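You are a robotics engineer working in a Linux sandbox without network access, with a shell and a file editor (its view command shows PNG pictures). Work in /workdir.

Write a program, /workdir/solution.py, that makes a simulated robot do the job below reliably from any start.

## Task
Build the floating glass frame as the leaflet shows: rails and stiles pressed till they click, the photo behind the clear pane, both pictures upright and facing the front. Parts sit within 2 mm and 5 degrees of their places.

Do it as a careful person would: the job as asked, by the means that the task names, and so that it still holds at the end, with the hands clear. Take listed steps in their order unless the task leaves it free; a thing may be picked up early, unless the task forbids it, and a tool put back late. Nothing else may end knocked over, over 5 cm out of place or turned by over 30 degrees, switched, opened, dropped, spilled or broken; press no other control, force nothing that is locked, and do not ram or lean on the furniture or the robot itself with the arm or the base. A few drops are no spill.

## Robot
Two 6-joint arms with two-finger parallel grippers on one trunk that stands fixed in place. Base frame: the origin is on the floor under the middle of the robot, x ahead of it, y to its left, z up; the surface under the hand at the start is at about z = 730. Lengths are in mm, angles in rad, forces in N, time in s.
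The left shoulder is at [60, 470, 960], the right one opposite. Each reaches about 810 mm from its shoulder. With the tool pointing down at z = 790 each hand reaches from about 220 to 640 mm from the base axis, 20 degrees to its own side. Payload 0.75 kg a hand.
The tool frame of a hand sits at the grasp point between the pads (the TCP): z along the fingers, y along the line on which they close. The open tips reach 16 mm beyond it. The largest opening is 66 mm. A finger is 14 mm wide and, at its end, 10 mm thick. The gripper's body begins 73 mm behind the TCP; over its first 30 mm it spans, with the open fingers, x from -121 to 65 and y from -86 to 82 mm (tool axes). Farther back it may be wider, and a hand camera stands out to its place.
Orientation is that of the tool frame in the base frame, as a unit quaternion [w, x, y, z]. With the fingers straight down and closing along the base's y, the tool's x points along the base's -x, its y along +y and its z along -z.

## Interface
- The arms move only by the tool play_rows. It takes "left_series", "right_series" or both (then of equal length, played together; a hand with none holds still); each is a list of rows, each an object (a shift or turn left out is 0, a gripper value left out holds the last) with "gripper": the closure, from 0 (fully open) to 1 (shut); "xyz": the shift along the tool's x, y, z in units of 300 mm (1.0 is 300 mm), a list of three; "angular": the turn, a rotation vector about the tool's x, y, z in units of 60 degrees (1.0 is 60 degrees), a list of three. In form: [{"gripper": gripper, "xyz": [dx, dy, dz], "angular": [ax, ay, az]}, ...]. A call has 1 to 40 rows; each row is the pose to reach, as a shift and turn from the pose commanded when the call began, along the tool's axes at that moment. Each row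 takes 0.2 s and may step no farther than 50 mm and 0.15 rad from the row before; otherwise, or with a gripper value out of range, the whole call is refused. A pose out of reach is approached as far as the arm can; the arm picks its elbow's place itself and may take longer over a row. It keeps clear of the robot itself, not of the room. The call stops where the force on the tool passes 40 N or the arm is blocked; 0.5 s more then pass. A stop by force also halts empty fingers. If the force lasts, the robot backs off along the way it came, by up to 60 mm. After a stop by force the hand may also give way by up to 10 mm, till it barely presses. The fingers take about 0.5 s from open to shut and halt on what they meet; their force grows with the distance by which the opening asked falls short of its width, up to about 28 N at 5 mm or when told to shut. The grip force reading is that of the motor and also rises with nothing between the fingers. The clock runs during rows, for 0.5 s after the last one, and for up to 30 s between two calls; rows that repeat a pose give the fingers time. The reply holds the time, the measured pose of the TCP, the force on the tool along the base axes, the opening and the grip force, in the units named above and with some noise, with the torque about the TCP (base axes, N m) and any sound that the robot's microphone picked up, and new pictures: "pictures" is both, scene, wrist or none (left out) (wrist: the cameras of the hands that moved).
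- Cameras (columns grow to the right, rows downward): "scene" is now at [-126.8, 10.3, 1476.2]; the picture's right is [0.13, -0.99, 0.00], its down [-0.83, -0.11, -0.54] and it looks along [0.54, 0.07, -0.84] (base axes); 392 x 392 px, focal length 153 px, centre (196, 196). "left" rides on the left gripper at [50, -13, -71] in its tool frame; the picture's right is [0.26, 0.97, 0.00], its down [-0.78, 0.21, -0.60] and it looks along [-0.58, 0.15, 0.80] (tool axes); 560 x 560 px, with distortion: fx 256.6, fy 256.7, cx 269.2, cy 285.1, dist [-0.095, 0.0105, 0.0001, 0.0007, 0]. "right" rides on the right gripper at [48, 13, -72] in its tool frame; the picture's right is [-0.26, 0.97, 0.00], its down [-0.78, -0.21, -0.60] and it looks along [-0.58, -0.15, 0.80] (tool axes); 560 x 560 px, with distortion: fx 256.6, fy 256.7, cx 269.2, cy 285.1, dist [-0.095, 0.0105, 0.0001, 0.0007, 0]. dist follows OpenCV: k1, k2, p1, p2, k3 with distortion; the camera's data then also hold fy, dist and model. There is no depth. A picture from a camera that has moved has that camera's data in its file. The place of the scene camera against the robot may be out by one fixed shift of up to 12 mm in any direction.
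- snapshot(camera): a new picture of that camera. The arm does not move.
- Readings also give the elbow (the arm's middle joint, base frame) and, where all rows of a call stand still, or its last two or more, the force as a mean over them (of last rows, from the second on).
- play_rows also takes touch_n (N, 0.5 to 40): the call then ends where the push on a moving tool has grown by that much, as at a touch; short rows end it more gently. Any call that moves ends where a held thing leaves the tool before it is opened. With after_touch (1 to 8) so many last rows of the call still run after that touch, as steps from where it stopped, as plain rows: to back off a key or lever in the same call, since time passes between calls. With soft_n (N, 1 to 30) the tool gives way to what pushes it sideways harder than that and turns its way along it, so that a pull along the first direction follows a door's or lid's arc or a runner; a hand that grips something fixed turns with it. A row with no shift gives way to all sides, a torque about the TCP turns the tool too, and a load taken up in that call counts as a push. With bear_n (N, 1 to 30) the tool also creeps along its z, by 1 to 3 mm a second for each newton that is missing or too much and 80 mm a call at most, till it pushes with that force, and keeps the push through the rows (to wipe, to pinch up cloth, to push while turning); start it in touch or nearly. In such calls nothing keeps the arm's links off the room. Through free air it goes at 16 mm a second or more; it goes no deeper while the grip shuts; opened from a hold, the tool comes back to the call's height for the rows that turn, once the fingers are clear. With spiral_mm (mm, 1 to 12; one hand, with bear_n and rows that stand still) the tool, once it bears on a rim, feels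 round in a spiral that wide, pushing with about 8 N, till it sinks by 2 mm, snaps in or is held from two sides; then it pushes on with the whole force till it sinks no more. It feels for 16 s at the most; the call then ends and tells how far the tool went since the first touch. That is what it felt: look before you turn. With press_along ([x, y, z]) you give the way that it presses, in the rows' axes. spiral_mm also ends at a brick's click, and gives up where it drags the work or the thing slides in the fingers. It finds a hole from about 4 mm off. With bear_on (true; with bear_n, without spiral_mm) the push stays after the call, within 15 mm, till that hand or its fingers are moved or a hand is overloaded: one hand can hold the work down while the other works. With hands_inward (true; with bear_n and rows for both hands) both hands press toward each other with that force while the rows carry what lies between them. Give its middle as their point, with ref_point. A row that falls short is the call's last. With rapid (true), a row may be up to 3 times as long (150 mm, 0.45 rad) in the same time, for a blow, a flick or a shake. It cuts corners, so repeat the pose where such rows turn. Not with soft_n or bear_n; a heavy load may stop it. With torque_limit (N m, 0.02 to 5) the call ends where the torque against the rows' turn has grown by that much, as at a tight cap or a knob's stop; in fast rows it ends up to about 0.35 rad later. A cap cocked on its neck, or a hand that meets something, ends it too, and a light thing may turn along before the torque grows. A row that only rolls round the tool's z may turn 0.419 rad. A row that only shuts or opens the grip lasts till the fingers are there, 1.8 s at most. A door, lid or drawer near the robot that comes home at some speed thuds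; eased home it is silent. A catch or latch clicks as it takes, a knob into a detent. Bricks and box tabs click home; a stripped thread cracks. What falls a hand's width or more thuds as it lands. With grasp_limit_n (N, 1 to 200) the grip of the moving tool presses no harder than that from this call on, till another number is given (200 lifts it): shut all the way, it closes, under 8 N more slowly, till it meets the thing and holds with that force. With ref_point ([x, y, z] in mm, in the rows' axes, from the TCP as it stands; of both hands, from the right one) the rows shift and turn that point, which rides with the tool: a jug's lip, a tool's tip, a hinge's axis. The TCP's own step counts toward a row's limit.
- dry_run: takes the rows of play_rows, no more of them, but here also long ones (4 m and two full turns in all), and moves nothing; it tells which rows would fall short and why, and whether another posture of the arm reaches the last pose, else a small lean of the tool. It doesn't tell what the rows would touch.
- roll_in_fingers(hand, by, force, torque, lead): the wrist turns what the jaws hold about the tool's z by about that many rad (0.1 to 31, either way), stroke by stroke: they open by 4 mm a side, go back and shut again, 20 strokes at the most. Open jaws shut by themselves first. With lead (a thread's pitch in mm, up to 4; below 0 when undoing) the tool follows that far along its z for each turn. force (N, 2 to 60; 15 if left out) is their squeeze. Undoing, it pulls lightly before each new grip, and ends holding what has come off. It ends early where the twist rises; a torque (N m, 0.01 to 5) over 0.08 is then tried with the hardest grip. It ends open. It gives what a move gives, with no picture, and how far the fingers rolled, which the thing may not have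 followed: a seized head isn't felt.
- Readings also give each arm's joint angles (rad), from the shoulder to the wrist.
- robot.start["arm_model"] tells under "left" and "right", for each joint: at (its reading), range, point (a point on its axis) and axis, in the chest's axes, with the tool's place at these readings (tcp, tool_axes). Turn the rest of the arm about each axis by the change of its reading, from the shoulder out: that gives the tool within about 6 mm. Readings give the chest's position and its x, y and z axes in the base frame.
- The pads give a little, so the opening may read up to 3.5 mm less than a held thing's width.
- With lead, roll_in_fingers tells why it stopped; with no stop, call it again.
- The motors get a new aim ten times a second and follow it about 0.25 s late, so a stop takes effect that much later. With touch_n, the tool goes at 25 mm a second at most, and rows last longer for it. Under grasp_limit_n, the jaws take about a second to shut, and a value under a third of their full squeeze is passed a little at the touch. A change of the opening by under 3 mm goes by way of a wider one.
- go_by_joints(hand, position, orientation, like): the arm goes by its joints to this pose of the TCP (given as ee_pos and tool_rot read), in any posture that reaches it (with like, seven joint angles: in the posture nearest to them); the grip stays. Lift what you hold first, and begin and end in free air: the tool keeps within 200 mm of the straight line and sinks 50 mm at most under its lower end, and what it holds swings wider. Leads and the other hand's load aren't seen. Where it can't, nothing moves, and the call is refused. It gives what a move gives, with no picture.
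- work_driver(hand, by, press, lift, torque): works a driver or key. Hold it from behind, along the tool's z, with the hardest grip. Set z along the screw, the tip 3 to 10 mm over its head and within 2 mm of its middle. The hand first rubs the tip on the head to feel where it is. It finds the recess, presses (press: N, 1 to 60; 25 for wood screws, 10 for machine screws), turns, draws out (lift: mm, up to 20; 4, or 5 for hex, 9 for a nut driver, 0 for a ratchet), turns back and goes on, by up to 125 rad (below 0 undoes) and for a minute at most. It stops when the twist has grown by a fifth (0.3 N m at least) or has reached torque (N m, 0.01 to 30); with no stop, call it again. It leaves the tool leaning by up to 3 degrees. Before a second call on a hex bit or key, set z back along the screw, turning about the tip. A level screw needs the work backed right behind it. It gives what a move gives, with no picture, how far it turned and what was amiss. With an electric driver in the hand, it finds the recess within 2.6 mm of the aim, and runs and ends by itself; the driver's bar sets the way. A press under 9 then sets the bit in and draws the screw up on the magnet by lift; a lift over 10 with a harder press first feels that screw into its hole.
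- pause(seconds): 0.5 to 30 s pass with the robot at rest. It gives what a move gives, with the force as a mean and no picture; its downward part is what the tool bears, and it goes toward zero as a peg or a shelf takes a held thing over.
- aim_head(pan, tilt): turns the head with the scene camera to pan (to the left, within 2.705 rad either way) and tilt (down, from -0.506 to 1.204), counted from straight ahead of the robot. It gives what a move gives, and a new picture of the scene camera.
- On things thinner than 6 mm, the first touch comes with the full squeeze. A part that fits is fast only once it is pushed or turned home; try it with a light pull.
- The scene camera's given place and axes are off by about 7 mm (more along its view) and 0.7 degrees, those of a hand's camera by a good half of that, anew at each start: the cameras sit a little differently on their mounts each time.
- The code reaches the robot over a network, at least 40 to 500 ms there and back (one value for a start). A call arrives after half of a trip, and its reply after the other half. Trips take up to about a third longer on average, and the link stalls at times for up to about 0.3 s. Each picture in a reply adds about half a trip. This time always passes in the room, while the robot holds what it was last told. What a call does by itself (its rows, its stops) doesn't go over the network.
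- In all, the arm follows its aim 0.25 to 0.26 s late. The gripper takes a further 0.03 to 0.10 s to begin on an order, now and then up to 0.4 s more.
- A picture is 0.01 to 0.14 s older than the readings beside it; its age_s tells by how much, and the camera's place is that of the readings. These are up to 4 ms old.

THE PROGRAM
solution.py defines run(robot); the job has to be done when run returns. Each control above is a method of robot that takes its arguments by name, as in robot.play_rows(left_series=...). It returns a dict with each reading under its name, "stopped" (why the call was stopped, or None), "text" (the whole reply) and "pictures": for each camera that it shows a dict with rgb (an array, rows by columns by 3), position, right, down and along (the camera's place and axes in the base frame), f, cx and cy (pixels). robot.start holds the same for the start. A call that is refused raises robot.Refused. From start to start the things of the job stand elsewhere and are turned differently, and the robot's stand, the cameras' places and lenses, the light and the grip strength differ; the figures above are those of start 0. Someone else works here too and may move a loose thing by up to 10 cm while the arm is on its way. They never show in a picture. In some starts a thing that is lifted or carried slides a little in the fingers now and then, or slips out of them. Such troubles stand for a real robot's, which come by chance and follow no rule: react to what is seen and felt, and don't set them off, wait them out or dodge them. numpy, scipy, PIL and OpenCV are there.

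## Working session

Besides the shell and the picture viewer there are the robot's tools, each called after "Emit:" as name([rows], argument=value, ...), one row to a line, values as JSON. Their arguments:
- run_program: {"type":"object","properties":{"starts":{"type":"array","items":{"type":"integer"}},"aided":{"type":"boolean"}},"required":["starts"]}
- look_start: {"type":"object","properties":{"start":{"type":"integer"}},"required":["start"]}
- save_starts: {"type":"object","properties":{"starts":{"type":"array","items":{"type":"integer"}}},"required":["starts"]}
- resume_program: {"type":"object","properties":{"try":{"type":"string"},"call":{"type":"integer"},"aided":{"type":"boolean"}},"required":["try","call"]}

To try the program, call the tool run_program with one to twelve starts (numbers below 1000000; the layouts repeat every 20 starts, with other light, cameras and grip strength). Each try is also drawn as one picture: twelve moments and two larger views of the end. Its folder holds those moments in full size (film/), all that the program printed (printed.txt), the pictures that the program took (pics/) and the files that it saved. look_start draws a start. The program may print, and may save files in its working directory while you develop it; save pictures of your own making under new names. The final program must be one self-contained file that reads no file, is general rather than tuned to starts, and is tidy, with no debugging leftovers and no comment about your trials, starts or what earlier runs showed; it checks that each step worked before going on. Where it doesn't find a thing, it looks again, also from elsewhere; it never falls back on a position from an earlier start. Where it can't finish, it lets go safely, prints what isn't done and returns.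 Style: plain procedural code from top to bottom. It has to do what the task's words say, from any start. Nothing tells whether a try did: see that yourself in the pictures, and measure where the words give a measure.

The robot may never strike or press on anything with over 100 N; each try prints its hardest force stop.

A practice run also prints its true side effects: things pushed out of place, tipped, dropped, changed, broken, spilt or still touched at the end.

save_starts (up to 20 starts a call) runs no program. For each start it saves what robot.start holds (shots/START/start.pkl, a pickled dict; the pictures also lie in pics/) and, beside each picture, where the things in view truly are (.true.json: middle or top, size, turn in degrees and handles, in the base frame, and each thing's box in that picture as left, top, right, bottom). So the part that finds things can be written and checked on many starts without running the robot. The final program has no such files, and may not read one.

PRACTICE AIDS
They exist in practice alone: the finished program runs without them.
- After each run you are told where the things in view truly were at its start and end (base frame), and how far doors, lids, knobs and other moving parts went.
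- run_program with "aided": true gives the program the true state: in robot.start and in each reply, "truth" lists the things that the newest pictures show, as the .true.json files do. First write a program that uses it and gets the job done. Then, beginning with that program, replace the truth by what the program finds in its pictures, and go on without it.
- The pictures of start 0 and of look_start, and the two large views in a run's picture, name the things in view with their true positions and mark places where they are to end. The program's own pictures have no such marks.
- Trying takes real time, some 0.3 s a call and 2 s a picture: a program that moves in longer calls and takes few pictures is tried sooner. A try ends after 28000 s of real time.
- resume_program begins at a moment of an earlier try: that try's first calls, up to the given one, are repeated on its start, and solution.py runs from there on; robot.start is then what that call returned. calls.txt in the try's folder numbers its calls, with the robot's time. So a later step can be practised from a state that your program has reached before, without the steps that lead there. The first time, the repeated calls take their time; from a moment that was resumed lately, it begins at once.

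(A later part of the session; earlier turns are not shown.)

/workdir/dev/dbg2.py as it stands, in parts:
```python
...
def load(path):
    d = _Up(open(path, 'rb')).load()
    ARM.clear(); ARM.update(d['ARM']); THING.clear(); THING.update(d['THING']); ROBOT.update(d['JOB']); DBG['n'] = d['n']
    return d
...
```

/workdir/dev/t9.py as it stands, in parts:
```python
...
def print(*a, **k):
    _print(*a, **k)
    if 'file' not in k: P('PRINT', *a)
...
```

```bash
cd /workdir && cat > lr <<'E'
#!/bin/bash
# lr RUN from to : compact view
./lg $1 $2 $3 'miss \[|innov|moved|LOOK' | sed -E 's/ sd \[[^]]*\]//; s/ op [0-9.]+//; s/ [0-9]+s\]/]/; s/REL [a-z]+ [a-z]+/  R/; s/ at \[[^]]*\]//; s/plinth \[([-0-9.]+) ([-0-9.]+) [-0-9.]+\]/p \1 \2/' | awk '/^\[[0-9]+\] [lr] /{printf "%s", $0; next} {sub(/^\[[0-9]+\] +R/," R"); print}' | cut -c1-${W:-260}
E
chmod +x lr; grep -E 'CHECK|PLAN|PRINT' runs/017_start8/log.txt | cut -c1-170 | head -30; ./lr 017_start8 100 290
```

```text
[11 59s] CHECKPOINT found
[11 59s] PLAN bottom rail left cost 0.0 pad [ 0.  0. 17.] dir [ 0.  0. -1.] camx [-0. -1. -0.] stop None 1.4s
[21 86s] CHECKPOINT held bottom rail
[56 143s] PRINT DONE bottom rail [ 0.09  0.7  -0.87  0.5  -0.8  -0.03] clicks 1 t 143
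[56 143s] CHECKPOINT in bottom rail
[56 143s] PLAN first stile left cost 1.8 pad [ 0.  0. 70.] dir [-0.91  0.   -0.42] camx [-0.42 -0.    0.91] stop None 1.0s
[70 176s] CHECKPOINT held first stile
[128 265s] PRINT DONE first stile [ 0.04  0.91  0.66 -0.08  0.11  0.15] clicks 2 t 265
[128 265s] CHECKPOINT in first stile
[128 265s] PLAN second stile right cost 1.2 pad [ 0.  0. 34.] dir [-1.  0.  0.] camx [-0.  0. -1.] stop [-178.15 -214.16   -4.81  -77.52  -63.55  -77.74] 5.2s
[148 318s] PLAN second stile left cost 0.4 pad [ 0.  0. 34.] dir [-0.91  0.   -0.42] camx [ 0.42 -0.   -0.91] stop None 1.5s
[159 342s] CHECKPOINT held second stile
[276 515s] PRINT DONE second stile [ -0.09   0.46 -12.9   -0.15   0.08   2.18] clicks 3 t 515
[276 515s] CHECKPOINT in second stile
[276 515s] PLAN photo pane left cost 0.3 pad [  0.   0. 134.] dir [ 0.   -0.34 -0.94] camx [-0.    0.94 -0.34] stop None 2.8s
[286 540s] CHECKPOINT held photo pane
[336 636s] PRINT DONE photo pane [-0.94  2.21  1.46  0.34 -0.77  0.79] clicks 3 t 636
[336 636s] CHECKPOINT in photo pane
[336 636s] PLAN clear pane left cost 0.8 pad [  0.   0. 141.] dir [ 0.    0.34 -0.94] camx [-0.   -0.94 -0.34] stop None 1.9s
[349 664s] CHECKPOINT held clear pane
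[414 787s] PRINT DONE clear pane [ 7.51  1.95 -8.01 -1.46 -2.84 -0.73] clicks 3 t 787
[414 787s] CHECKPOINT in clear pane
[414 787s] PLAN top rail right cost 0.0 pad [ 0.  0. 10.] dir [ 0.  0. -1.] camx [-0. -1. -0.] stop [-152.11 -166.58  -21.84    1.71    0.74 -131.8 ] 7.6s
[433 832s] PLAN top rail left cost 0.4 pad [ 0.  0. 10.] dir [ 0.    0.26 -0.97] camx [-0.   -0.97 -0.26] stop None 2.0s
[445 858s] PRINT the top rail has slipped out of the fingers; trying again
[451 874s] PLAN top rail left cost 0.4 pad [ 0.  0. 10.] dir [ 0.   -0.26 -0.97] camx [-0.    0.97 -0.26] stop None 1.8s
[463 899s] CHECKPOINT held top rail
[665 1183s] PRINT the top rail does not go into its seat; trying again
[667 1188s] CHECKPOINT held top rail
[816 1382s] PRINT the top rail does not go into its seat; trying again
 R [0.46 -1.67 22.12 4.01 -3.38 -0.51] p 468.63 148.12
[102] l 4 F [-1.4, 1.9, 0.1]  R [0.39 -1.28 17.58 3.54 -3.21 0.32] p 468.64 148.18
[105] l 3 F [0.8, -1.2, -1.7]  R [1.03 -2.32 18.26 3.72 -3.36 -0.18] p 468.68 148.18
[108] l 3 F [-0.1, -1.0, -1.4]  R [0.46 -1.94 17.7 3.96 -3.12 -0.16] p 468.66 148.24
[111] l 5 F [-1.6, 5.0, 8.6] [112] l 10 F [0.5, 5.6, 5.2]  R [-0.46 0.37 4.64 5.07 -3.36 -0.12] p 468.78 148.65
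[115] l 9 F [-4.4, 5.3, 10.6] ['heard: snap']  R [0.31 0.94 0.65 -0.06 -0.01 -0.73] p 469.22 146.82
[118] l 6 F [-5.8, 8.8, 18.9]  R [0.35 1.08 0.41 -0.01 -0.02 -0.08] p 469.29 146.66
[121] l 7 F [-1.7, 5.3, 2.6]  R [0.33 1.14 0.66 -0.03 -0.14 0.09] p 470.07 145.08
[124] l 3 F [-2.4, 4.8, 2.9] [125] l 1 F [-0.5, 0.1, -0.2] [126] l 7 F [0.7, -0.8, -1.7] [128] PRINT DONE first stile [0.04 0.91 0.66 -0.08 0.11 0.15] clicks 2 t 265
[128] CHECKPOINT in first stile
[128] PLAN second stile right cost 1.2 pad [0. 0. 34.] dir [-1. 0. 0.] camx [-0. 0. -1.] stop [-178.15 -214.16 -4.81 -77.52 -63.55 -77.74] 5.2s
[129] r 1 F [-1.7, -1.3, 0.3] [130] r 36 F [-4.0, -4.3, 0.7] [132] r 4 F [3.2, 4.5, -0.9] [133] r 6 F [-0.4, -1.4, 0.3] [135] r 3 F [-3.3, -2.3, 1.0] [136] r 3 F [-3.0, -3.2, 0.9] [137] r 1 F [-2.5, -0.6, 0.5] [138] r 8 F [-1.5, -0.5, -2.0] [140] l 35 F [3.1, 
[149] l 1 F [1.1, -0.8, 1.3] [150] r 19 F [1.4, -1.0, 0.0] [151] l 23 F [-1.0, 1.6, 1.5] [153] l 4 F [0.1, 1.1, 0.4] [154] l 6 F [-1.7, 4.0, 0.5] [156] l 3 F [-3.4, 4.4, 1.3] [157] l 1 F [-0.8, 0.4, 1.8] [158] l 8 F [-0.8, 0.1, -2.3] [159] CHECKPOINT held seco
[160] l 33 F [-0.5, -1.0, 0.5] [161] r 1 F [1.1, 0.5, 0.8] [162] r 40 F [1.0, 0.5, 0.8] [163] r 8 F [0.8, 0.8, 0.7]  R [-0.79 -1.05 36.7 -1.09 0.15 0.01] p 470.52 145.82
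[166] l 6 F [0.6, -0.4, 0.9]  R [0.33 -0.84 20.59 -4.17 -2.89 -0.35] p 470.33 145.64
[169] l 3 F [-2.0, 4.1, 1.0]  R [-0.88 0.48 15.54 -3.58 -2.97 -0.43] p 470.19 145.57
[172] l 3 F [-0.2, 1.7, -0.5]  R [-0.6 -0.14 14.49 -4.01 -3.12 -0.46] p 470.13 145.59
[175] l 3 F [-0.7, 0.3, -1.3]  R [-1.88 -0.16 14.15 -3.67 -2.85 -0.59] p 470.13 145.59
[178] l 5 F [-1.4, 4.1, 6.5] [179] l 10 F [-0.1, 2.0, 9.5]  R [-0.41 -2.8 12.57 -4.42 -3.32 0.52] p 470.24 145.51
[182] l 10 F [1.0, 2.6, 8.2]  R [-1.32 -0.26 11.44 -3.68 -3.29 0.1] p 470. 145.47
[185] l 3 F [0.6, 1.0, -0.1] [186] l 5 F [1.1, -3.0, -2.3]  R [-1.23 -1.42 21.12 -4.08 -3.49 -0.2] p 470.11 145.6
[189] l 9 F [-2.4, 3.8, 0.5]  R [-0.36 -0.65 23.96 4.11 -2.93 0.1] p 470.11 145.59
[192] l 4 F [-0.8, 1.0, 0.6]  R [0.38 -2.36 18.86 3.28 -3.33 -0.04] p 470.04 145.56
[195] l 3 F [0.3, -1.7, 0.0]  R [-0.5 1.04 14.47 4.09 -3.12 0.26] p 470.13 145.54
[198] l 3 F [0.3, -2.1, -2.9]  R [-1.5 -0.06 13.97 4.01 -2.76 -0.1] p 470.11 145.52
[201] l 5 F [-0.6, 1.7, 3.0] [202] l 10 F [0.6, 6.5, 7.2]  R [-1.05 -1.33 11.37 4.28 -3.15 0.16] p 470.03 145.45
[205] l 10 F [1.2, 8.1, 8.3]  R [-1.18 -1.26 11.46 4.07 -3.27 -0.1] p 469.69 144.68
[208] l 3 F [0.2, -2.1, 1.4] [209] l 4 F [1.9, -2.6, -3.5]  R [-1.79 -1.71 21.57 4.06 -3.38 0.19] p 469.87 144.55
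[212] l 9 F [0.6, -3.2, -3.4]  R [-1.83 -2.35 20.87 -3.95 -2.76 -0.45] p 469.88 144.58
[215] l 3 F [-1.0, 1.5, 0.1]  R [-0.7 -1.5 18.61 -4.35 -3.01 -0.26] p 469.85 144.59
[218] l 3 F [-1.6, 2.4, 1.4]  R [-0.75 -0.5 16.4 -4.39 -2.9 -0.05] p 469.84 144.57
[221] l 3 F [-0.7, 2.8, 0.3]  R [-0.36 1.43 13.69 -3.44 -2.94 -0.06] p 469.84 144.55
[224] l 5 F [-2.1, 4.4, 6.2] [225] l 10 F [-1.1, 1.9, 10.6]  R [-0.92 -2.95 12.6 -4.4 -3.51 -0.66] p 469.97 144.67
[228] l 10 F [-2.8, 3.5, 11.2]  R [-1.17 -1.97 12.52 -4.16 -3.46 -0.45] p 469.85 144.54
[231] l 3 F [0.0, -0.2, 0.0] [232] l 4 F [1.2, -1.5, -1.3]  R [-1.08 -5.89 20.34 -4.94 -3.73 -0.28] p 469.82 144.49
[235] l 10 F [-1.2, 2.9, 0.8]  R [-1.15 -0.21 22.84 4.07 -3.1 0.2] p 469.83 144.44
[238] l 4 F [-0.4, 1.1, 0.5]  R [-0.56 -2.33 18.69 3.44 -3.17 -0.17] p 469.78 144.42
[241] l 3 F [0.2, 2.5, 0.4]  R [-1.05 -0.52 15.77 4.05 -2.74 -0.04] p 469.74 144.45
[244] l 3 F [-0.1, 0.5, -0.8]  R [-0.39 -1.49 16.73 3.7 -3.04 -0.17] p 469.8 144.44
[247] l 5 F [0.8, 1.8, 2.2] [248] l 10 F [2.5, 2.4, 3.9]  R [-0.61 -0.29 6.17 3.99 -2.8 0.25] p 469.06 144.27
[251] l 9 F [-3.3, 6.6, 8.8] ['heard: snap']  R [-0.2 0.23 0.82 0.04 0.32 0.06] p 468.31 144.18
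[254] l 6 F [-2.3, 2.6, 15.0]  R [-0.26 0.19 0.95 0.01 0.21 -0.05] p 468.27 144.21
[257] l 7 F [1.3, 0.4, -1.2]  R [-0.55 0.37 1.45 -0.46 0.43 2.1] p 468.44 143.67
[260] l 6 F [-0.4, 1.6, 17.6]  R [-0.4 0.32 1.31 -0.26 0.35 0.99] p 468.56 143.59
[263] l 6 F [-0.7, 2.0, 21.5]  R [-0.36 0.33 1.27 -0.2 0.49 0.42] p 468.57 143.5
[266] l 6 F [1.2, 0.4, 17.9]  R [-0.39 0.97 -11.97 0.04 0.15 3.31] p 469.79 144.13
[269] l 7 F [0.0, 2.6, -1.1]  R [-0.07 0.71 -13.15 -0.07 0.05 2.21] p 469.31 144.11
[272] l 3 F [2.3, -1.6, 0.4] [273] l 1 F [0.3, -0.9, 0.3] [274] l 7 F [1.0, -1.3, -2.0] [276] PRINT DONE second stile [-0.09 0.46 -12.9 -0.15 0.08 2.18] clicks 3 t 515
[276] CHECKPOINT in second stile
[276] PLAN photo pane left cost 0.3 pad [0. 0. 134.] dir [0. -0.34 -0.94] camx [-0. 0.94 -0.34] stop None 2.8s
[277] l 1 F [1.2, 0.8, -1.8] [278] l 33 F [0.3, -0.2, 1.6] [280] l 4 F [-4.2, 0.0, -0.6] [281] l 6 F [2.2, 0.7, 1.0] [283] l 3 F [0.7, 0.6, -1.2] [284] l 1 F [-0.4, -0.2, 0.2] [285] l 8 F [-0.5, -0.1, -3.9] [286] CHECKPOINT held photo pane
[287] l 18 F [-5.0, 3.3, -3.6] [288] r 40 F [0.0, 0.6, 2.5] [289] r 37 F [0.5, 2.0, 0.3] 
```

```bash
cd /workdir && cat dev/show.py; W=220 ./lg 017_start8 262 266 'miss'; python dev/show.py 017_start8 265 268
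```

```text
# show.py RUN n n n : overlays of the fitted state after the looks at these calls
exec(open('dev/off.py').read()); exec(open('dev/dbg2.py').read()); DBG['off']=True
import glob
run=glob.glob('runs/%s*'%sys.argv[1])[0]; ims=[]
ns=[a for a in sys.argv[2:] if a[0]!='-']
for f in ([f'{run}/seen_{int(a):03d}.pkl' for a in ns] or sorted(glob.glob(run+'/seen_*.pkl'))):
    d=load(f)
    for h in d['hands']: ims.append(overlay(ARM[h]['view'],list(THING.values())+robot_nodes(),1.5 if '-b' in sys.argv else 1,text='%d %s'%(d['n'],h)))
montage(ims,'pics/a.png',2 if '-b' in sys.argv else 3 if len(ims)<10 else 4)
[262 497s] LOOK ['left', 'right'] ['second stile'] 1.0s plinth 283/350 board 31/42 clear 91/105 backdr 127/140 bottom 98/107 first 61/62 second 187/188
[262 497s] innov l [0.04 0.03 -0.03 0.02 0. -0.06] sd [0.17 0.28 0.26 0.08 0.06 0.06]
[262 497s] innov r [-0.03 -0.08 -0.08 -0.01 -0.02 0.01] sd [0.22 0.23 0.25 0.05 0.06 0.07]
[262 497s] second stile moved [0.08 0.11 0.22 -0.01 -0.5 0.72] at [-26.4 -56.68 18.31 -0.55 -0.41 -179.01] sd [0.21 0.1 0.1 0.07 0.13 0.39]
[262 497s] REL second stile [-0.4 0.32 1.31 -0.26 0.35 0.99] sd [0.21 0.1 0.1 0.07 0.13 0.39] plinth [468.56 143.59 758.89]
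[263 500s] l 6 at [435.6 86.6 816.29] F [-0.7, 2.0, 21.5] op 17.6 
[265 500s] LOOK ['left', 'right'] ['second stile'] 1.1s plinth 281/349 board 28/42 clear 84/98 backdr 125/138 bottom 104/112 first 62/62 second 188/189
[265 500s] innov l [0.05 0.16 0.01 -0. 0.02 0.02] sd [0.17 0.27 0.25 0.07 0.06 0.06]
[265 500s] innov r [0.01 -0.02 -0.08 -0.01 -0. -0.02] sd [0.22 0.23 0.25 0.05 0.06 0.07]
[265 500s] second stile moved [0.16 -0.01 0.33 -0.09 -0.47 0.12] at [-26.36 -56.67 18.27 -0.76 -0.32 -179.58] sd [0.22 0.13 0.09 0.08 0.13 0.4]
[265 500s] REL second stile [-0.36 0.33 1.27 -0.2 0.49 0.42] sd [0.22 0.13 0.09 0.08 0.13 0.4] plinth [468.57 143.5 758.87]
[266 504s] l 6 at [432.29 88.48 803.21] F [1.2, 0.4, 17.9] op 17.0 
```

```bash
cd /workdir && W=220 ./lg 017_start8 266 276 'miss'; python dev/show.py 017_start8 265 268 -b
```

```text
[266 504s] l 6 at [432.29 88.48 803.21] F [1.2, 0.4, 17.9] op 17.0 
[268 504s] LOOK ['left', 'right'] ['second stile'] 1.2s plinth 300/327 board 24/31 clear 86/102 backdr 119/132 bottom 97/121 first 57/59 second 137/160
[268 504s] innov l [0.23 -0.04 -0.12 -0.05 -0.02 0.05] sd [0.17 0.28 0.25 0.07 0.05 0.05]
[268 504s] innov r [-0.11 -0.05 0.13 -0.04 -0.06 -0.07] sd [0.22 0.23 0.26 0.05 0.06 0.08]
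[268 504s] plinth moved [1.22 0.62 0.1 -0. 0.01 -2.91] at [0. 0. 0. 0. 0. 0.] sd [0.29 0.31 0.14 0.04 0.05 0.09]
[268 504s] second stile moved [-2.04 -0.23 0.04 0.44 1.09 0.26] at [-26.39 -56.03 5.03 -0.24 0.06 -176.69] sd [0.29 0.18 0.35 0.11 0.19 0.46]
[268 504s] REL second stile [-0.39 0.97 -11.97 0.04 0.15 3.31] sd [0.29 0.18 0.35 0.11 0.19 0.46] plinth [469.79 144.13 758.97]
[269 509s] l 7 at [431.61 88.72 803.37] F [0.0, 2.6, -1.1] op 17.0 
[271 509s] LOOK ['left', 'right'] ['second stile'] 1.0s plinth 300/333 board 24/31 clear 96/110 backdr 117/130 bottom 95/119 first 55/59 second 141/166
[271 509s] innov l [0.05 -0.13 0.1 0.04 -0.01 0.07] sd [0.17 0.28 0.24 0.07 0.05 0.05]
[271 509s] innov r [-0.02 0.05 0.09 -0.01 -0.01 0.02] sd [0.22 0.23 0.26 0.05 0.06 0.08]
[271 509s] second stile moved [-0.06 0.2 -1.27 -0.08 -0.13 -1.23] at [-26.07 -56.29 3.85 -0.07 -0.1 -177.79] sd [0.3 0.32 0.37 0.12 0.18 1.23]
[271 509s] REL second stile [-0.07 0.71 -13.15 -0.07 0.05 2.21] sd [0.3 0.32 0.37 0.12 0.18 1.23] plinth [469.31 144.11 759.06]
[272 512s] l 3 at [431.74 88.54 803.18] F [2.3, -1.6, 0.4] op 17.0 
[273 513s] l 1 at [431.64 88.75 802.97] F [0.3, -0.9, 0.3] op 35.0 
[274 515s] l 7 at [400.09 90.46 815.02] F [1.0, -1.3, -2.0] op 35.0 
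[276 515s] LOOK ['left', 'right'] ['second stile'] 1.1s plinth 316/347 board 31/40 clear 151/165 backdr 131/144 bottom 111/117 first 64/64 second 185/203
[276 515s] innov l [0.14 0.09 -0.3 -0.05 -0.02 0.02] sd [0.16 0.22 0.22 0.07 0.06 0.05]
[276 515s] innov r [-0.02 0.01 0.04 -0. 0.01 -0.03] sd [0.2 0.2 0.24 0.05 0.06 0.08]
[276 515s] second stile moved [1.21 0.13 -0.12 0.22 -0.29 -0.08] at [-26.09 -56.54 4.1 -0.13 -0.23 -177.82] sd [0.26 0.28 0.35 0.13 0.17 0.91]
[276 515s] PRINT DONE second stile [-0.09 0.46 -12.9 -0.15 0.08 2.18] clicks 3 t 515
[276 515s] CHECKPOINT in second stile
[276 515s] PLAN photo pane left cost 0.3 pad [0. 0. 134.] dir [0. -0.34 -0.94] camx [-0. 0.94 -0.34] stop None 2.8s
```

View /workdir/pics/a.png

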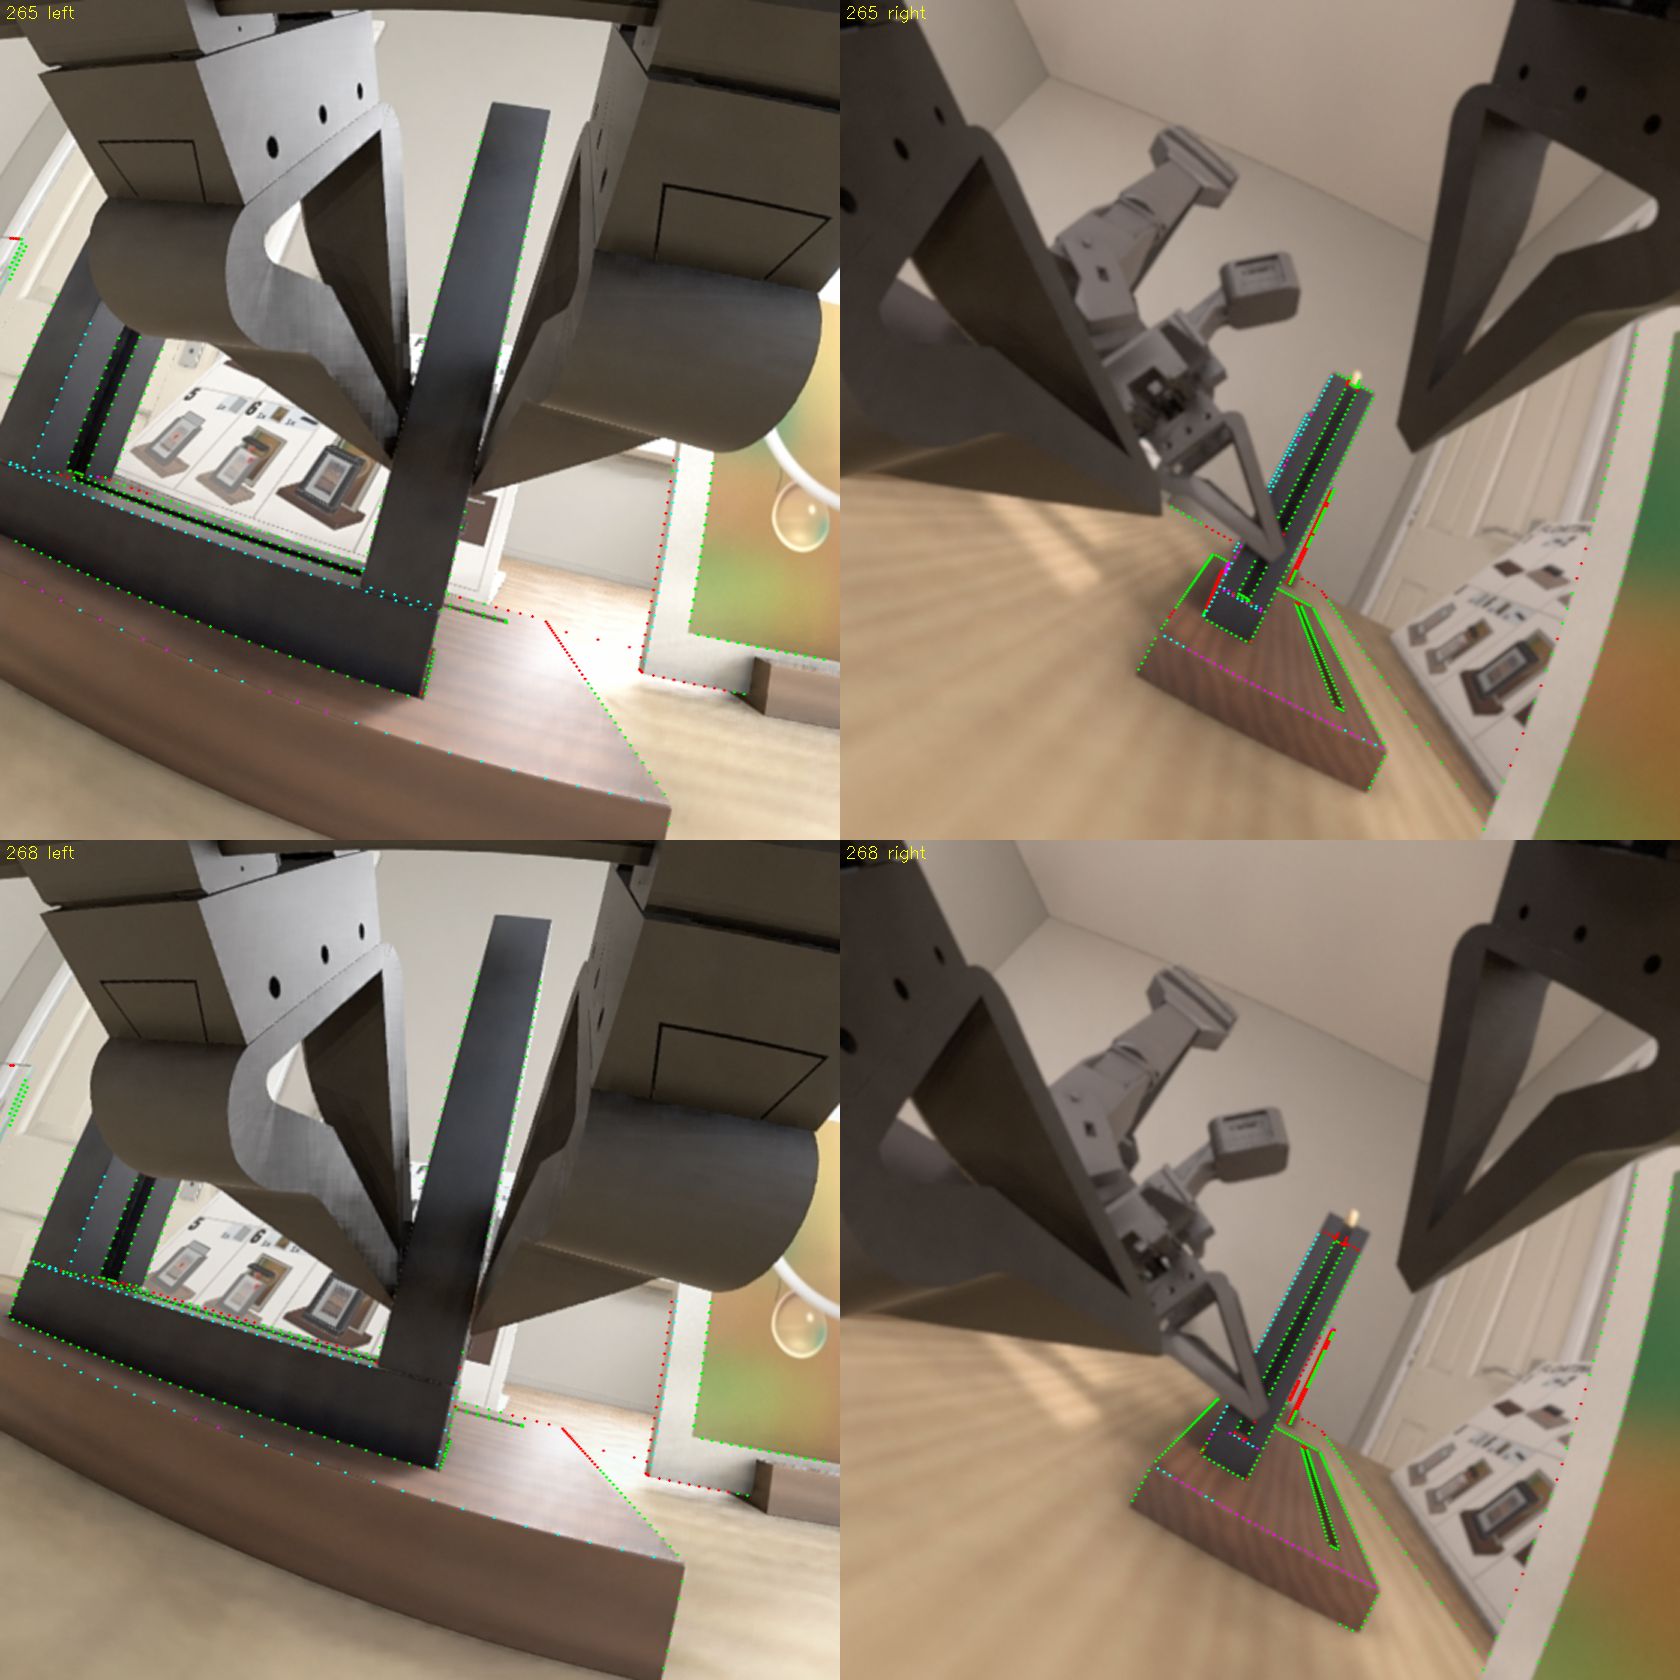

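```bash
cd /workdir && W=200 ./lr 017_start8 290 530 | grep -v -E 'CHECK|PLAN' | head -75
```

```text
 R [2.74 2.37 173.81 -0.19 -0.6 0.36] p 469.13 143.29
[292] l 7 F [5.0, -3.9, -0.2]  R [2.61 -2.04 148.51 -1.17 0.22 -0.05] p 469.25 143.28
[295] l 3 F [7.1, -4.4, 0.5]  R [0.98 0.14 144.36 -1.04 0.46 -0.05] p 469.27 143.26
[298] l 3 F [3.6, -2.0, -1.4]  R [2.36 -0.54 149.84 -1.43 -0.37 0.11] p 469.27 143.23
[301] l 3 F [-0.2, 0.4, -0.8]  R [1.8 -0.74 149.2 -1.35 -0.16 0.54] p 469.23 143.22
[304] l 5 F [2.0, -1.0, -0.5] [305] l 10 F [4.0, -4.1, 1.6]  R [-0.46 1.57 139.3 -0.75 0.35 0.07] p 469.37 143.35
[308] l 10 F [2.7, -5.4, -1.4]  R [-0.41 1.29 135.06 -0.89 0.53 -0.16] p 469.32 143.53
[311] l 9 F [3.7, -2.9, 0.0]  R [-1.72 1.35 124.29 0.11 0.69 0.38] p 469.33 143.48
[314] l 9 F [-0.6, 0.1, 1.9]  R [-0.55 1.22 97.11 0.38 0.54 -0.26] p 469.51 143.33
[317] l 9 F [-0.2, -0.8, 1.7]  R [-0.87 0.91 70.84 0.3 0.63 0.02] p 469.48 143.25
[320] l 9 F [-0.1, -1.1, 2.4]  R [-0.83 1.15 44.53 0.44 0.51 -0.12] p 469.71 143.3
[323] l 9 F [1.1, -0.1, 0.7]  R [-0.3 0.48 18.92 0.18 0.05 -0.57] p 469.93 143.48
[326] l 9 F [-0.1, 2.4, 10.0]  R [-0.61 -0.7 1.72 -0.51 0.26 -0.73] p 470.2 143.25
[329] l 9 F [-2.5, 2.7, 7.3]  R [-0.34 -0.2 1.85 -0.07 0.04 -0.44] p 470.01 143.12
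[332] l 3 F [-1.7, 2.0, -0.7] [333] l 1 F [-3.9, 2.6, -1.3] [334] l 7 F [0.7, -1.3, -1.6] [336] PRINT DONE photo pane [-0.94 2.21 1.46 0.34 -0.77 0.79] clicks 3 t 636
[337] l 1 F [1.1, -2.7, -1.4] [338] l 37 F [-0.3, 0.7, 0.3] [340] l 4 F [-1.2, -0.8, -0.2] [341] l 6 F [1.5, -0.5, 0.8] [343] l 3 F [-5.1, 0.5, 0.0] [344] l 3 F [-1.5, 0.7, -2.0] [345] l 3 F [5.2, -1.
[350] r 33 F [2.3, -0.5, -0.3] [351] l 40 F [-3.3, 1.9, -3.1] [352] l 4 F [-5.7, 3.7, -4.6] [353] r 27 F [-3.0, -3.9, -2.2]  R [3.47 3.87 173.14 0.64 -0.53 0.42] p 470.03 143.23
[356] l 6 F [3.8, -1.8, 0.1]  R [1.57 -2.53 153.79 -0.29 0.23 0.09] p 468.41 144.43
[359] l 4 F [-1.0, 1.0, -3.2]  R [-2.78 -0.91 149.18 -0.5 0.24 0.28] p 468.48 144.42
[362] l 5 F [5.7, -3.1, 7.2] [363] l 10 F [1.0, -3.4, 5.2]  R [1.92 -1.92 148.8 -0.7 -1.3 -0.95] p 468.91 144.34
[366] l 10 F [6.7, -3.5, 6.4]  R [11.88 11.39 143.26 0.49 -1.58 0.15] p 468.44 143.55
[369] l 3 F [-2.7, 1.1, -3.2] [370] l 4 F [-1.5, 1.4, -2.1]  R [12.97 8.12 154.96 -0.1 -2.18 -0.19] p 468.38 143.52
[373] l 5 F [-1.7, 0.8, -2.4]  R [-1.02 -0.15 160.39 0.43 -0.29 0.] p 468.38 143.52
[376] l 4 F [2.7, -3.6, 1.2]  R [-0.12 -0.76 151.93 0.54 -0.29 -0.22] p 468.37 143.76
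[379] l 3 F [-0.8, 0.4, -1.8]  R [-0.46 1.02 151.37 0.8 -0.07 0.21] p 468.4 143.68
[382] l 3 F [4.0, -1.8, 2.6]  R [-1.53 0.62 151.42 0.74 0.05 0.21] p 468.43 143.69
[385] l 5 F [3.6, -1.3, 4.4] [386] l 10 F [0.0, 2.1, 4.2]  R [3.15 1.34 144.75 0.92 -0.69 0.49] p 468.63 143.44
[389] l 10 F [4.9, -0.8, 3.0]  R [2.9 2.65 132.95 1.86 0.22 0.44] p 468.93 143.29
[392] l 9 F [2.7, -1.9, -1.8]  R [0.38 0.68 115.89 0.23 0.89 -0.52] p 469.01 143.25
[395] l 9 F [1.1, -0.5, 1.7]  R [0.03 1.56 84.47 0.56 0.65 -0.3] p 468.9 143.23
[398] l 9 F [1.4, -0.7, 1.1]  R [-0.12 0.44 53.92 0.34 0.5 -0.49] p 469. 143.42
[401] l 9 F [2.3, -1.7, 1.6]  R [0.29 5.66 24.2 2.13 -0.16 -0.73] p 469.06 143.51
[404] l 9 F [-1.0, 4.5, 15.6]  R [0.64 3.18 15.82 0.8 -0.03 -0.94] p 469.32 143.05
[407] l 9 F [-2.9, 4.3, 12.9]  R [0.74 2.84 15.73 0.84 -0.05 -0.93] p 469.2 142.78
[410] l 3 F [-4.0, 1.9, 0.2] [411] l 1 F [-3.0, 1.1, 0.8] [412] l 7 F [-1.5, -0.1, -2.4] [414] PRINT DONE clear pane [7.51 1.95 -8.01 -1.46 -2.84 -0.73] clicks 3 t 787
[415] r 1 F [0.6, 0.2, 0.8] [416] r 25 F [-1.4, -1.7, 0.8] [418] r 3 F [2.9, 1.9, 0.8] [419] r 3 F [2.8, 3.6, -1.6] [420] r 6 F [-1.8, -2.9, 0.3] [422] r 3 F [-2.1, -1.4, 0.5] [423] r 1 F [-1.6, -1.7,
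[434] l 1 F [4.3, -2.2, 1.3] [435] r 20 F [3.3, 0.9, 2.6] [436] l 16 F [-0.6, 2.8, 0.6] [438] l 4 F [0.6, -2.7, 0.3] [439] l 3 F [1.8, -3.5, -1.5] [440] l 6 F [-0.3, -0.8, 0.6] [442] l 3 F [0.3, 1.0, 
[452] l 1 F [-0.1, -1.7, -1.2] [453] l 4 F [1.2, -4.1, -1.4] [455] l 3 F [-2.1, 5.1, -0.2] [456] l 3 F [0.0, -1.2, 0.4] [457] l 6 F [-1.9, 3.2, 0.6] [459] l 3 F [0.4, -1.0, -1.4] [460] l 3 F [0.7, -2.
[464] l 23 F [1.7, -1.0, 1.2] [465] r 30 F [-1.0, -3.3, -0.5]  R [-0.67 2.91 33.54 -1. 0.11 -0.94] p 469.86 140.5
[468] l 5 F [0.6, -1.1, 0.7]  R [1.83 4.4 18.49 -0.08 0.57 -0.23] p 469.72 140.71
[471] l 3 F [3.7, -1.5, 0.1]  R [1.14 3.42 14.07 -0.26 0.43 -0.57] p 469.83 140.91
[474] l 3 F [6.5, -2.1, 0.6]  R [1.04 3.08 12.21 -0.21 0.12 -0.6] p 469.82 141.01
[477] l 3 F [-1.3, 0.9, -2.5]  R [-0.17 3.43 14.36 -0.09 0.42 -0.64] p 469.87 141.
[480] l 5 F [-4.7, 2.3, 0.2] [481] l 10 F [0.3, 0.4, 1.8]  R [-0.45 2.34 4.38 -0.15 0.91 -0.31] p 469.83 141.39
[484] l 9 F [-0.5, 0.5, 8.6] ['heard: snap']  R [-0.1 2.26 1.17 -0.75 0.72 -0.38] p 469.89 141.2
[487] l 6 F [1.8, -0.7, 16.0]  R [-0.36 2.12 1.24 -0.73 0.65 -0.3] p 470.02 141.21
[490] l 6 F [1.7, -0.4, 19.0]  R [-0.66 2.02 1.3 -0.6 0.83 -0.32] p 470.01 141.28
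[493] l 6 F [1.8, -1.1, 22.7]  R [-0.69 1.9 1.21 -0.67 0.58 -0.33] p 470.17 141.4
[496] l 6 F [-0.4, 0.2, 21.3]  R [-0.96 1.94 1.41 -0.72 0.54 -0.36] p 470.14 141.5
[499] l 3 F [-5.5, 3.5, -6.9] [500] l 6 F [-2.2, 1.4, -12.6]  R [-1.72 1.1 6.1 -0.25 1.1 -1.] p 467.39 145.28
[503] l 5 F [1.5, -1.4, -11.1]  R [-0.2 1.24 8.01 -0.11 0.1 -0.76] p 468.58 146.25
[506] l 4 F [2.5, -1.8, -12.4]  R [-0.21 1.31 11.01 -0.3 0.05 -1.07] p 469.13 146.89
[509] l 3 F [5.1, -3.4, -11.7]  R [0.13 1.27 10.83 -0.41 0.19 -0.73] p 469.22 147.4
[512] l 3 F [5.9, -2.9, -12.9]  R [0.5 2.12 9.18 -0.71 0.69 -0.21] p 469.29 147.98
[515] l 5 F [4.8, -2.4, -9.5] [516] l 10 F [5.1, -3.1, -10.5]  R [-0.39 1.31 8.07 -0.47 -0.49 -1.07] p 472.56 149.48
[519] l 10 F [1.5, -0.9, -9.8]  R [-0.37 1.24 9.78 -0.44 -0.46 -1.] p 474.61 151.35
[522] l 3 F [-1.7, 1.8, -14.5] [523] l 4 F [3.5, -2.4, -13.8]  R [1.34 0.65 23.87 -0.12 1.05 -0.83] p 474.61 151.35
[526] l 4 F [12.1, -6.4, -10.7]  R [-0.97 1.11 10.3 -0.11 0.49 -1.04] p 476.8 152.95
[529] l 4 F [11.0, -6.3, -11.5] 
```

```bash
cd /workdir && for r in 1 3 8 10 14; do echo start $r; grep -E 'heard' runs/017_start$r/log.txt | cut -c1-130; done; python -c "
import json
for t in json.load(open('shots/3/pics/000_scene.true.json'))['things']: print(t['name'],t.get('size'),t.get('centre'))"; grep -E 'CHECK|PLAN' runs/017_start3/log.txt | cut -c1-150
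```

```text
start 1
start 3
[69 181s]     l 9  at [448.71  62.74 778.15] F [-2.8, 3.2, 7.3] op 27.0  ['heard: snap'] 
[135 316s]     l 9  at [440.16 115.83 818.53] F [-3.9, 4.4, 8.7] op 17.6  ['heard: snap'] 
[204 395s]     l 5  at [433.64 112.28 834.23] F [-1.0, 0.3, 2.1] op 17.4  ['heard: pop'] 
[231 428s]     l 9  at [432.39 107.57 817.48] F [-0.4, 4.8, 7.8] op 17.2  ['heard: snap'] 
[337 554s]     l 7  at [406.24  78.32 821.09] F [-1.4, 2.7, -1.6] op 17.4  ['heard: pop'] 
[365 607s]     l 9  at [402.05  77.94 816.79] F [-4.2, 9.3, 8.2] op 16.9  ['heard: snap'] 
[445 703s]     l 24  at [ 324.4   419.98 1089.08] F [2.9, -0.3, 0.1] op 35.4  ['heard: pop'] 
[858 1383s]     r 5  at [407.21  21.81 940.93] F [-0.7, 0.1, -0.7] op 26.9  ['heard: snap'] 
[900 1431s]     r 9  at [408.19  17.64 933.81] F [4.1, 1.3, 16.5] op 26.8  ['heard: pop'] 
[975 1512s]     r 10  at [410.78  24.54 932.48] F [0.3, -1.1, 0.8] op 26.8  ['heard: snap'] 
start 8
[46 133s]     l 6  at [444.39 153.71 777.46] F [2.3, -0.5, 14.8] op 27.2  ['heard: snap'] 
[115 250s]     l 9  at [434.19 207.05 847.74] F [-4.4, 5.3, 10.6] op 17.1  ['heard: snap'] 
[251 484s]     l 9  at [436.03  86.56 817.38] F [-3.3, 6.6, 8.8] op 17.4  ['heard: snap'] 
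[484 949s]     l 9  at [442.33 142.39 934.37] F [-0.5, 0.5, 8.6] op 26.9  ['heard: snap'] 
[554 1037s]     l 6  at [447.46 169.95 946.91] F [2.6, -1.4, 1.3] op 26.9  ['heard: pop'] 
[577 1070s]     l 9  at [449.19 176.56 934.28] F [-2.8, 2.7, 11.5] op 26.9  ['heard: snap'] 
[679 1226s]     l 4  at [478.32 193.27 954.37] F [-3.5, 1.7, -2.4] op 27.3  ['heard: pop'] 
start 10
[49 142s]     l 6  at [443.08  -4.77 778.14] F [-5.9, 5.2, 9.0] op 26.8  ['heard: snap'] 
[135 300s]     l 9  at [432.33  40.   808.67] F [-2.5, 4.4, 7.2] op 17.2  ['heard: snap'] 
[183 392s]     r 9  at [436.2  -75.35 807.35] F [-6.8, -7.2, 9.1] op 17.3  ['heard: snap'] 
start 14
sunset photo pane [105.0, 3.0, 146.0] [443.0, 290.0, 816.0]
clear cover pane [105.0, 3.0, 146.0] [518.0, 350.0, 816.0]
backdrop picture [180.0, 5.0, 215.0] [538.0, -205.0, 850.0]
mortised bottom rail [132.0, 28.0, 24.0] [335.0, 301.0, 751.0]
grooved stile [18.0, 28.0, 159.0] [368.0, -132.0, 753.0]
grooved stile [18.0, 28.0, 159.0] [360.0, -186.0, 753.0]
nailed top rail [132.0, 28.0, 17.0] [346.0, -259.0, 747.0]
floating frame parts board [800.0, 350.0, 31.0] [425.0, 50.0, 745.0]
weighted plinth [220.0, 110.0, 20.0] [475.0, 50.0, 749.0]
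round foot [50.0, 50.0, 18.0] [520.0, -445.0, 739.0]
floating glass frame leaflet [420.0, 193.0, 265.0] [750.0, 6.0, 863.0]
[9 49s] CHECKPOINT found
[9 49s] PLAN bottom rail left cost 0.4 pad [ 0.  0. 17.] dir [ 0.    0.26 -0.97] camx [-0.    0.97  0.26] stop None 1.4s
[18 75s] PLAN bottom rail left cost 4.5 pad [ 0. 45. 17.] dir [ 0.   -0.5  -0.87] camx [ 0.   -0.87  0.5 ] stop [-159.12  243.81  -20.15    0.07    0.
[37 123s] PLAN bottom rail left cost 0.4 pad [ 0.  0. 17.] dir [ 0.   -0.26 -0.97] camx [ 0.   -0.97  0.26] stop None 1.4s
[47 138s] CHECKPOINT held bottom rail
[82 194s] CHECKPOINT in bottom rail
[82 194s] PLAN first stile right cost 1.2 pad [ 0.  0. 24.] dir [-1.  0.  0.] camx [-0.  0. -1.] stop [-177.74  -64.2    -7.33  -83.54  -58.88  -82.47
[101 245s] PLAN first stile left cost 0.4 pad [ 0.  0. 34.] dir [-0.91  0.   -0.42] camx [ 0.42 -0.   -0.91] stop None 1.5s
[112 268s] CHECKPOINT held first stile
[345 563s] CHECKPOINT held first stile
[443 693s] CHECKPOINT in first stile
[443 693s] PLAN second stile right cost 0.4 pad [ 0.  0. 34.] dir [-0.91  0.   -0.42] camx [ 0.42 -0.   -0.91] stop None 1.7s
[456 725s] CHECKPOINT held second stile
[492 787s] CHECKPOINT in second stile
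[492 787s] PLAN photo pane left cost 0.6 pad [  0.   0. 134.] dir [ 0.   -0.57 -0.82] camx [-0.    0.82 -0.57] stop None 3.1s
[504 814s] CHECKPOINT held photo pane
[734 1153s] CHECKPOINT held photo pane
[778 1223s] CHECKPOINT in photo pane
[778 1223s] PLAN clear pane left cost 1.1 pad [  0.   0. 141.] dir [ 0.    0.57 -0.82] camx [-0.   -0.82 -0.57] stop None 1.7s
[790 1253s] CHECKPOINT held clear pane
[828 1320s] CHECKPOINT in clear pane
[828 1320s] PLAN top rail right cost 0.4 pad [ 0.  0. 10.] dir [ 0.   -0.26 -0.97] camx [ 0.   -0.97  0.26] stop None 1.9s
[839 1340s] CHECKPOINT held top rail
[991 1534s] CHECKPOINT in top rail
[991 1534s] PLAN backdrop right cost 2.4 pad [  0. -45. 203.] dir [ 0.    0.57 -0.82] camx [-0.    0.82  0.57] stop None 0.7s
[1001 1554s] CHECKPOINT held backdrop
[1116 1707s] CHECKPOINT in backdrop
```

```bash
cd /workdir && W=200 ./lr 017_start3 113 160 | grep -v -E 'CHECK|PLAN'; echo; W=200 ./lr 017_start3 362 380; echo;  W=200 ./lr 017_start3 430 446; python dev/show.py 017_start3 137 443 -b
```

```text
[113] l 28 F [0.5, -2.3, -0.9] [114] r 1 F [1.3, -0.1, -0.3] [115] r 40 F [1.1, 0.9, 2.1] [116] r 9 F [2.0, 2.6, 0.6]  R [-1.89 -2.15 43.63 -1.11 0.66 -0.91] p 473.24 55.86
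[119] l 7 F [0.1, 0.4, 0.6]  R [-0.17 0.79 22.52 -3.83 -2.93 0.09] p 473.31 55.97
[122] l 4 F [-2.7, 3.1, 0.7]  R [-0.51 0.66 16.72 -3.56 -2.86 -0.16] p 473.28 55.98
[125] l 3 F [-1.4, 2.0, 1.1]  R [0.08 -0.83 17.51 -4.34 -2.99 -0.04] p 473.31 55.9
[128] l 3 F [0.1, 1.7, 0.4]  R [0.05 0.47 17.49 -3.86 -2.92 0.21] p 473.29 55.85
[131] l 5 F [-0.7, 2.0, 5.5] [132] l 10 F [1.8, -0.8, 4.7]  R [-1.19 0.65 7.92 -3.42 -3.06 -0.86] p 473.09 56.07
[135] l 9 F [-3.9, 4.4, 8.7] ['heard: snap']  R [-0.76 -0.03 1.5 -0.24 0.43 2.] p 471.28 58.87
[138] l 6 F [-0.4, -0.3, 15.3]  R [-0.56 -0.11 1.46 -0.15 0.4 0.4] p 470.88 58.74
[141] l 6 F [-0.3, 0.4, 17.5]  R [-0.5 -0.1 1.46 -0.11 0.35 0.36] p 470.76 58.9
[144] l 6 F [1.6, -1.6, 22.4]  R [-0.55 -0. 1.44 -0.04 0.31 0.28] p 470.29 58.8
[147] l 6 F [1.9, 0.0, 25.7]  R [-0.42 -0.08 1.45 -0.12 0.3 0.15] p 469.86 58.5
[150] l 3 F [3.6, -2.2, -0.7] [151] l 6 F [1.4, -3.6, -9.9]  R [-6.91 5.09 5.01 1.16 1.14 -0.33] p 469.86 58.5
[154] l 7 F [-0.8, 0.8, -7.3]  R [-0.8 2.67 24.26 5.29 -1.53 -1.01] p 469.86 58.5
[157] l 4 F [-2.2, 2.5, -5.6]  R [0.2 -0.77 20.9 4.06 -3.17 0.84] p 469.86 58.5
[160] l 3 F [-0.9, 0.0, -5.8] 

[362] l 10 F [3.5, 3.4, 4.5]  R [-1.19 0.75 6.5 -3.97 -2.82 0.15] p 449.14 30.23
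[365] l 9 F [-4.2, 9.3, 8.2] ['heard: snap']  R [-0.84 0.46 0.83 0.42 0.1 -0.08] p 447.3 31.29
[368] l 6 F [0.6, 3.2, 12.3]  R [-0.92 0.5 0.88 0.2 0.18 0.07] p 447.41 31.35
[371] l 7 F [-0.1, 3.7, 0.5]  R [-0.75 0.32 1.09 0.02 0.24 -0.42] p 446.74 31.22
[374] l 6 F [-1.2, 6.8, 17.3]  R [-0.87 0.44 1.12 -0.08 0.36 -0.38] p 447.04 31.26
[377] l 7 F [-1.4, 6.3, -1.6]  R [-0.94 -0.15 1.22 -0.23 0.57 -0.21] p 446.69 30.38
[380] l 6 F [-0.1, 3.1, 19.3] 

[430] l 7 F [0.0, -1.3, -6.3]  R [-0.98 0. 1.35 -0.18 0.31 -0.57] p 439.61 20.93
[433] l 6 F [0.9, 2.5, 9.8] ["left hand out of reach, approached as far as the arm can: row 1 (row 1: the arm would meet the robot's body; short by 13.0 mm and 0. R [-0.52 0.34 0.63 -0.25 0.16 0.42] p
[436] l 7 F [-0.4, 3.0, 11.3] ["left hand out of reach, approached as far as the arm can: row 1 (row 1: the arm would meet the robot's body; short by 12.0 mm and  R [-0.55 0.21 0.87 -0.17 0.17 -0.14] 
[439] l 3 F [-0.3, 3.4, 11.0] [440] l 1 F [-1.1, 2.7, 1.5] [441] l 7 F [-0.1, 2.0, 2.7] ["left hand out of reach, approached as far as the arm can: row 1 (row 1: the arm would meet the robot's body; s
[443] CHECKPOINT in first stile
[443] PLAN second stile right cost 0.4 pad [0. 0. 34.] dir [-0.91 0. -0.42] camx [0.42 -0. -0.91] stop None 1.7s
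[444] r 1 F [0.0, 0.2, 0.5] [445] l 24 F [2.9, -0.3, 0.1] ['heard: pop'] [446] r 40 F [-0.8, -0.2, 1.9] 
```

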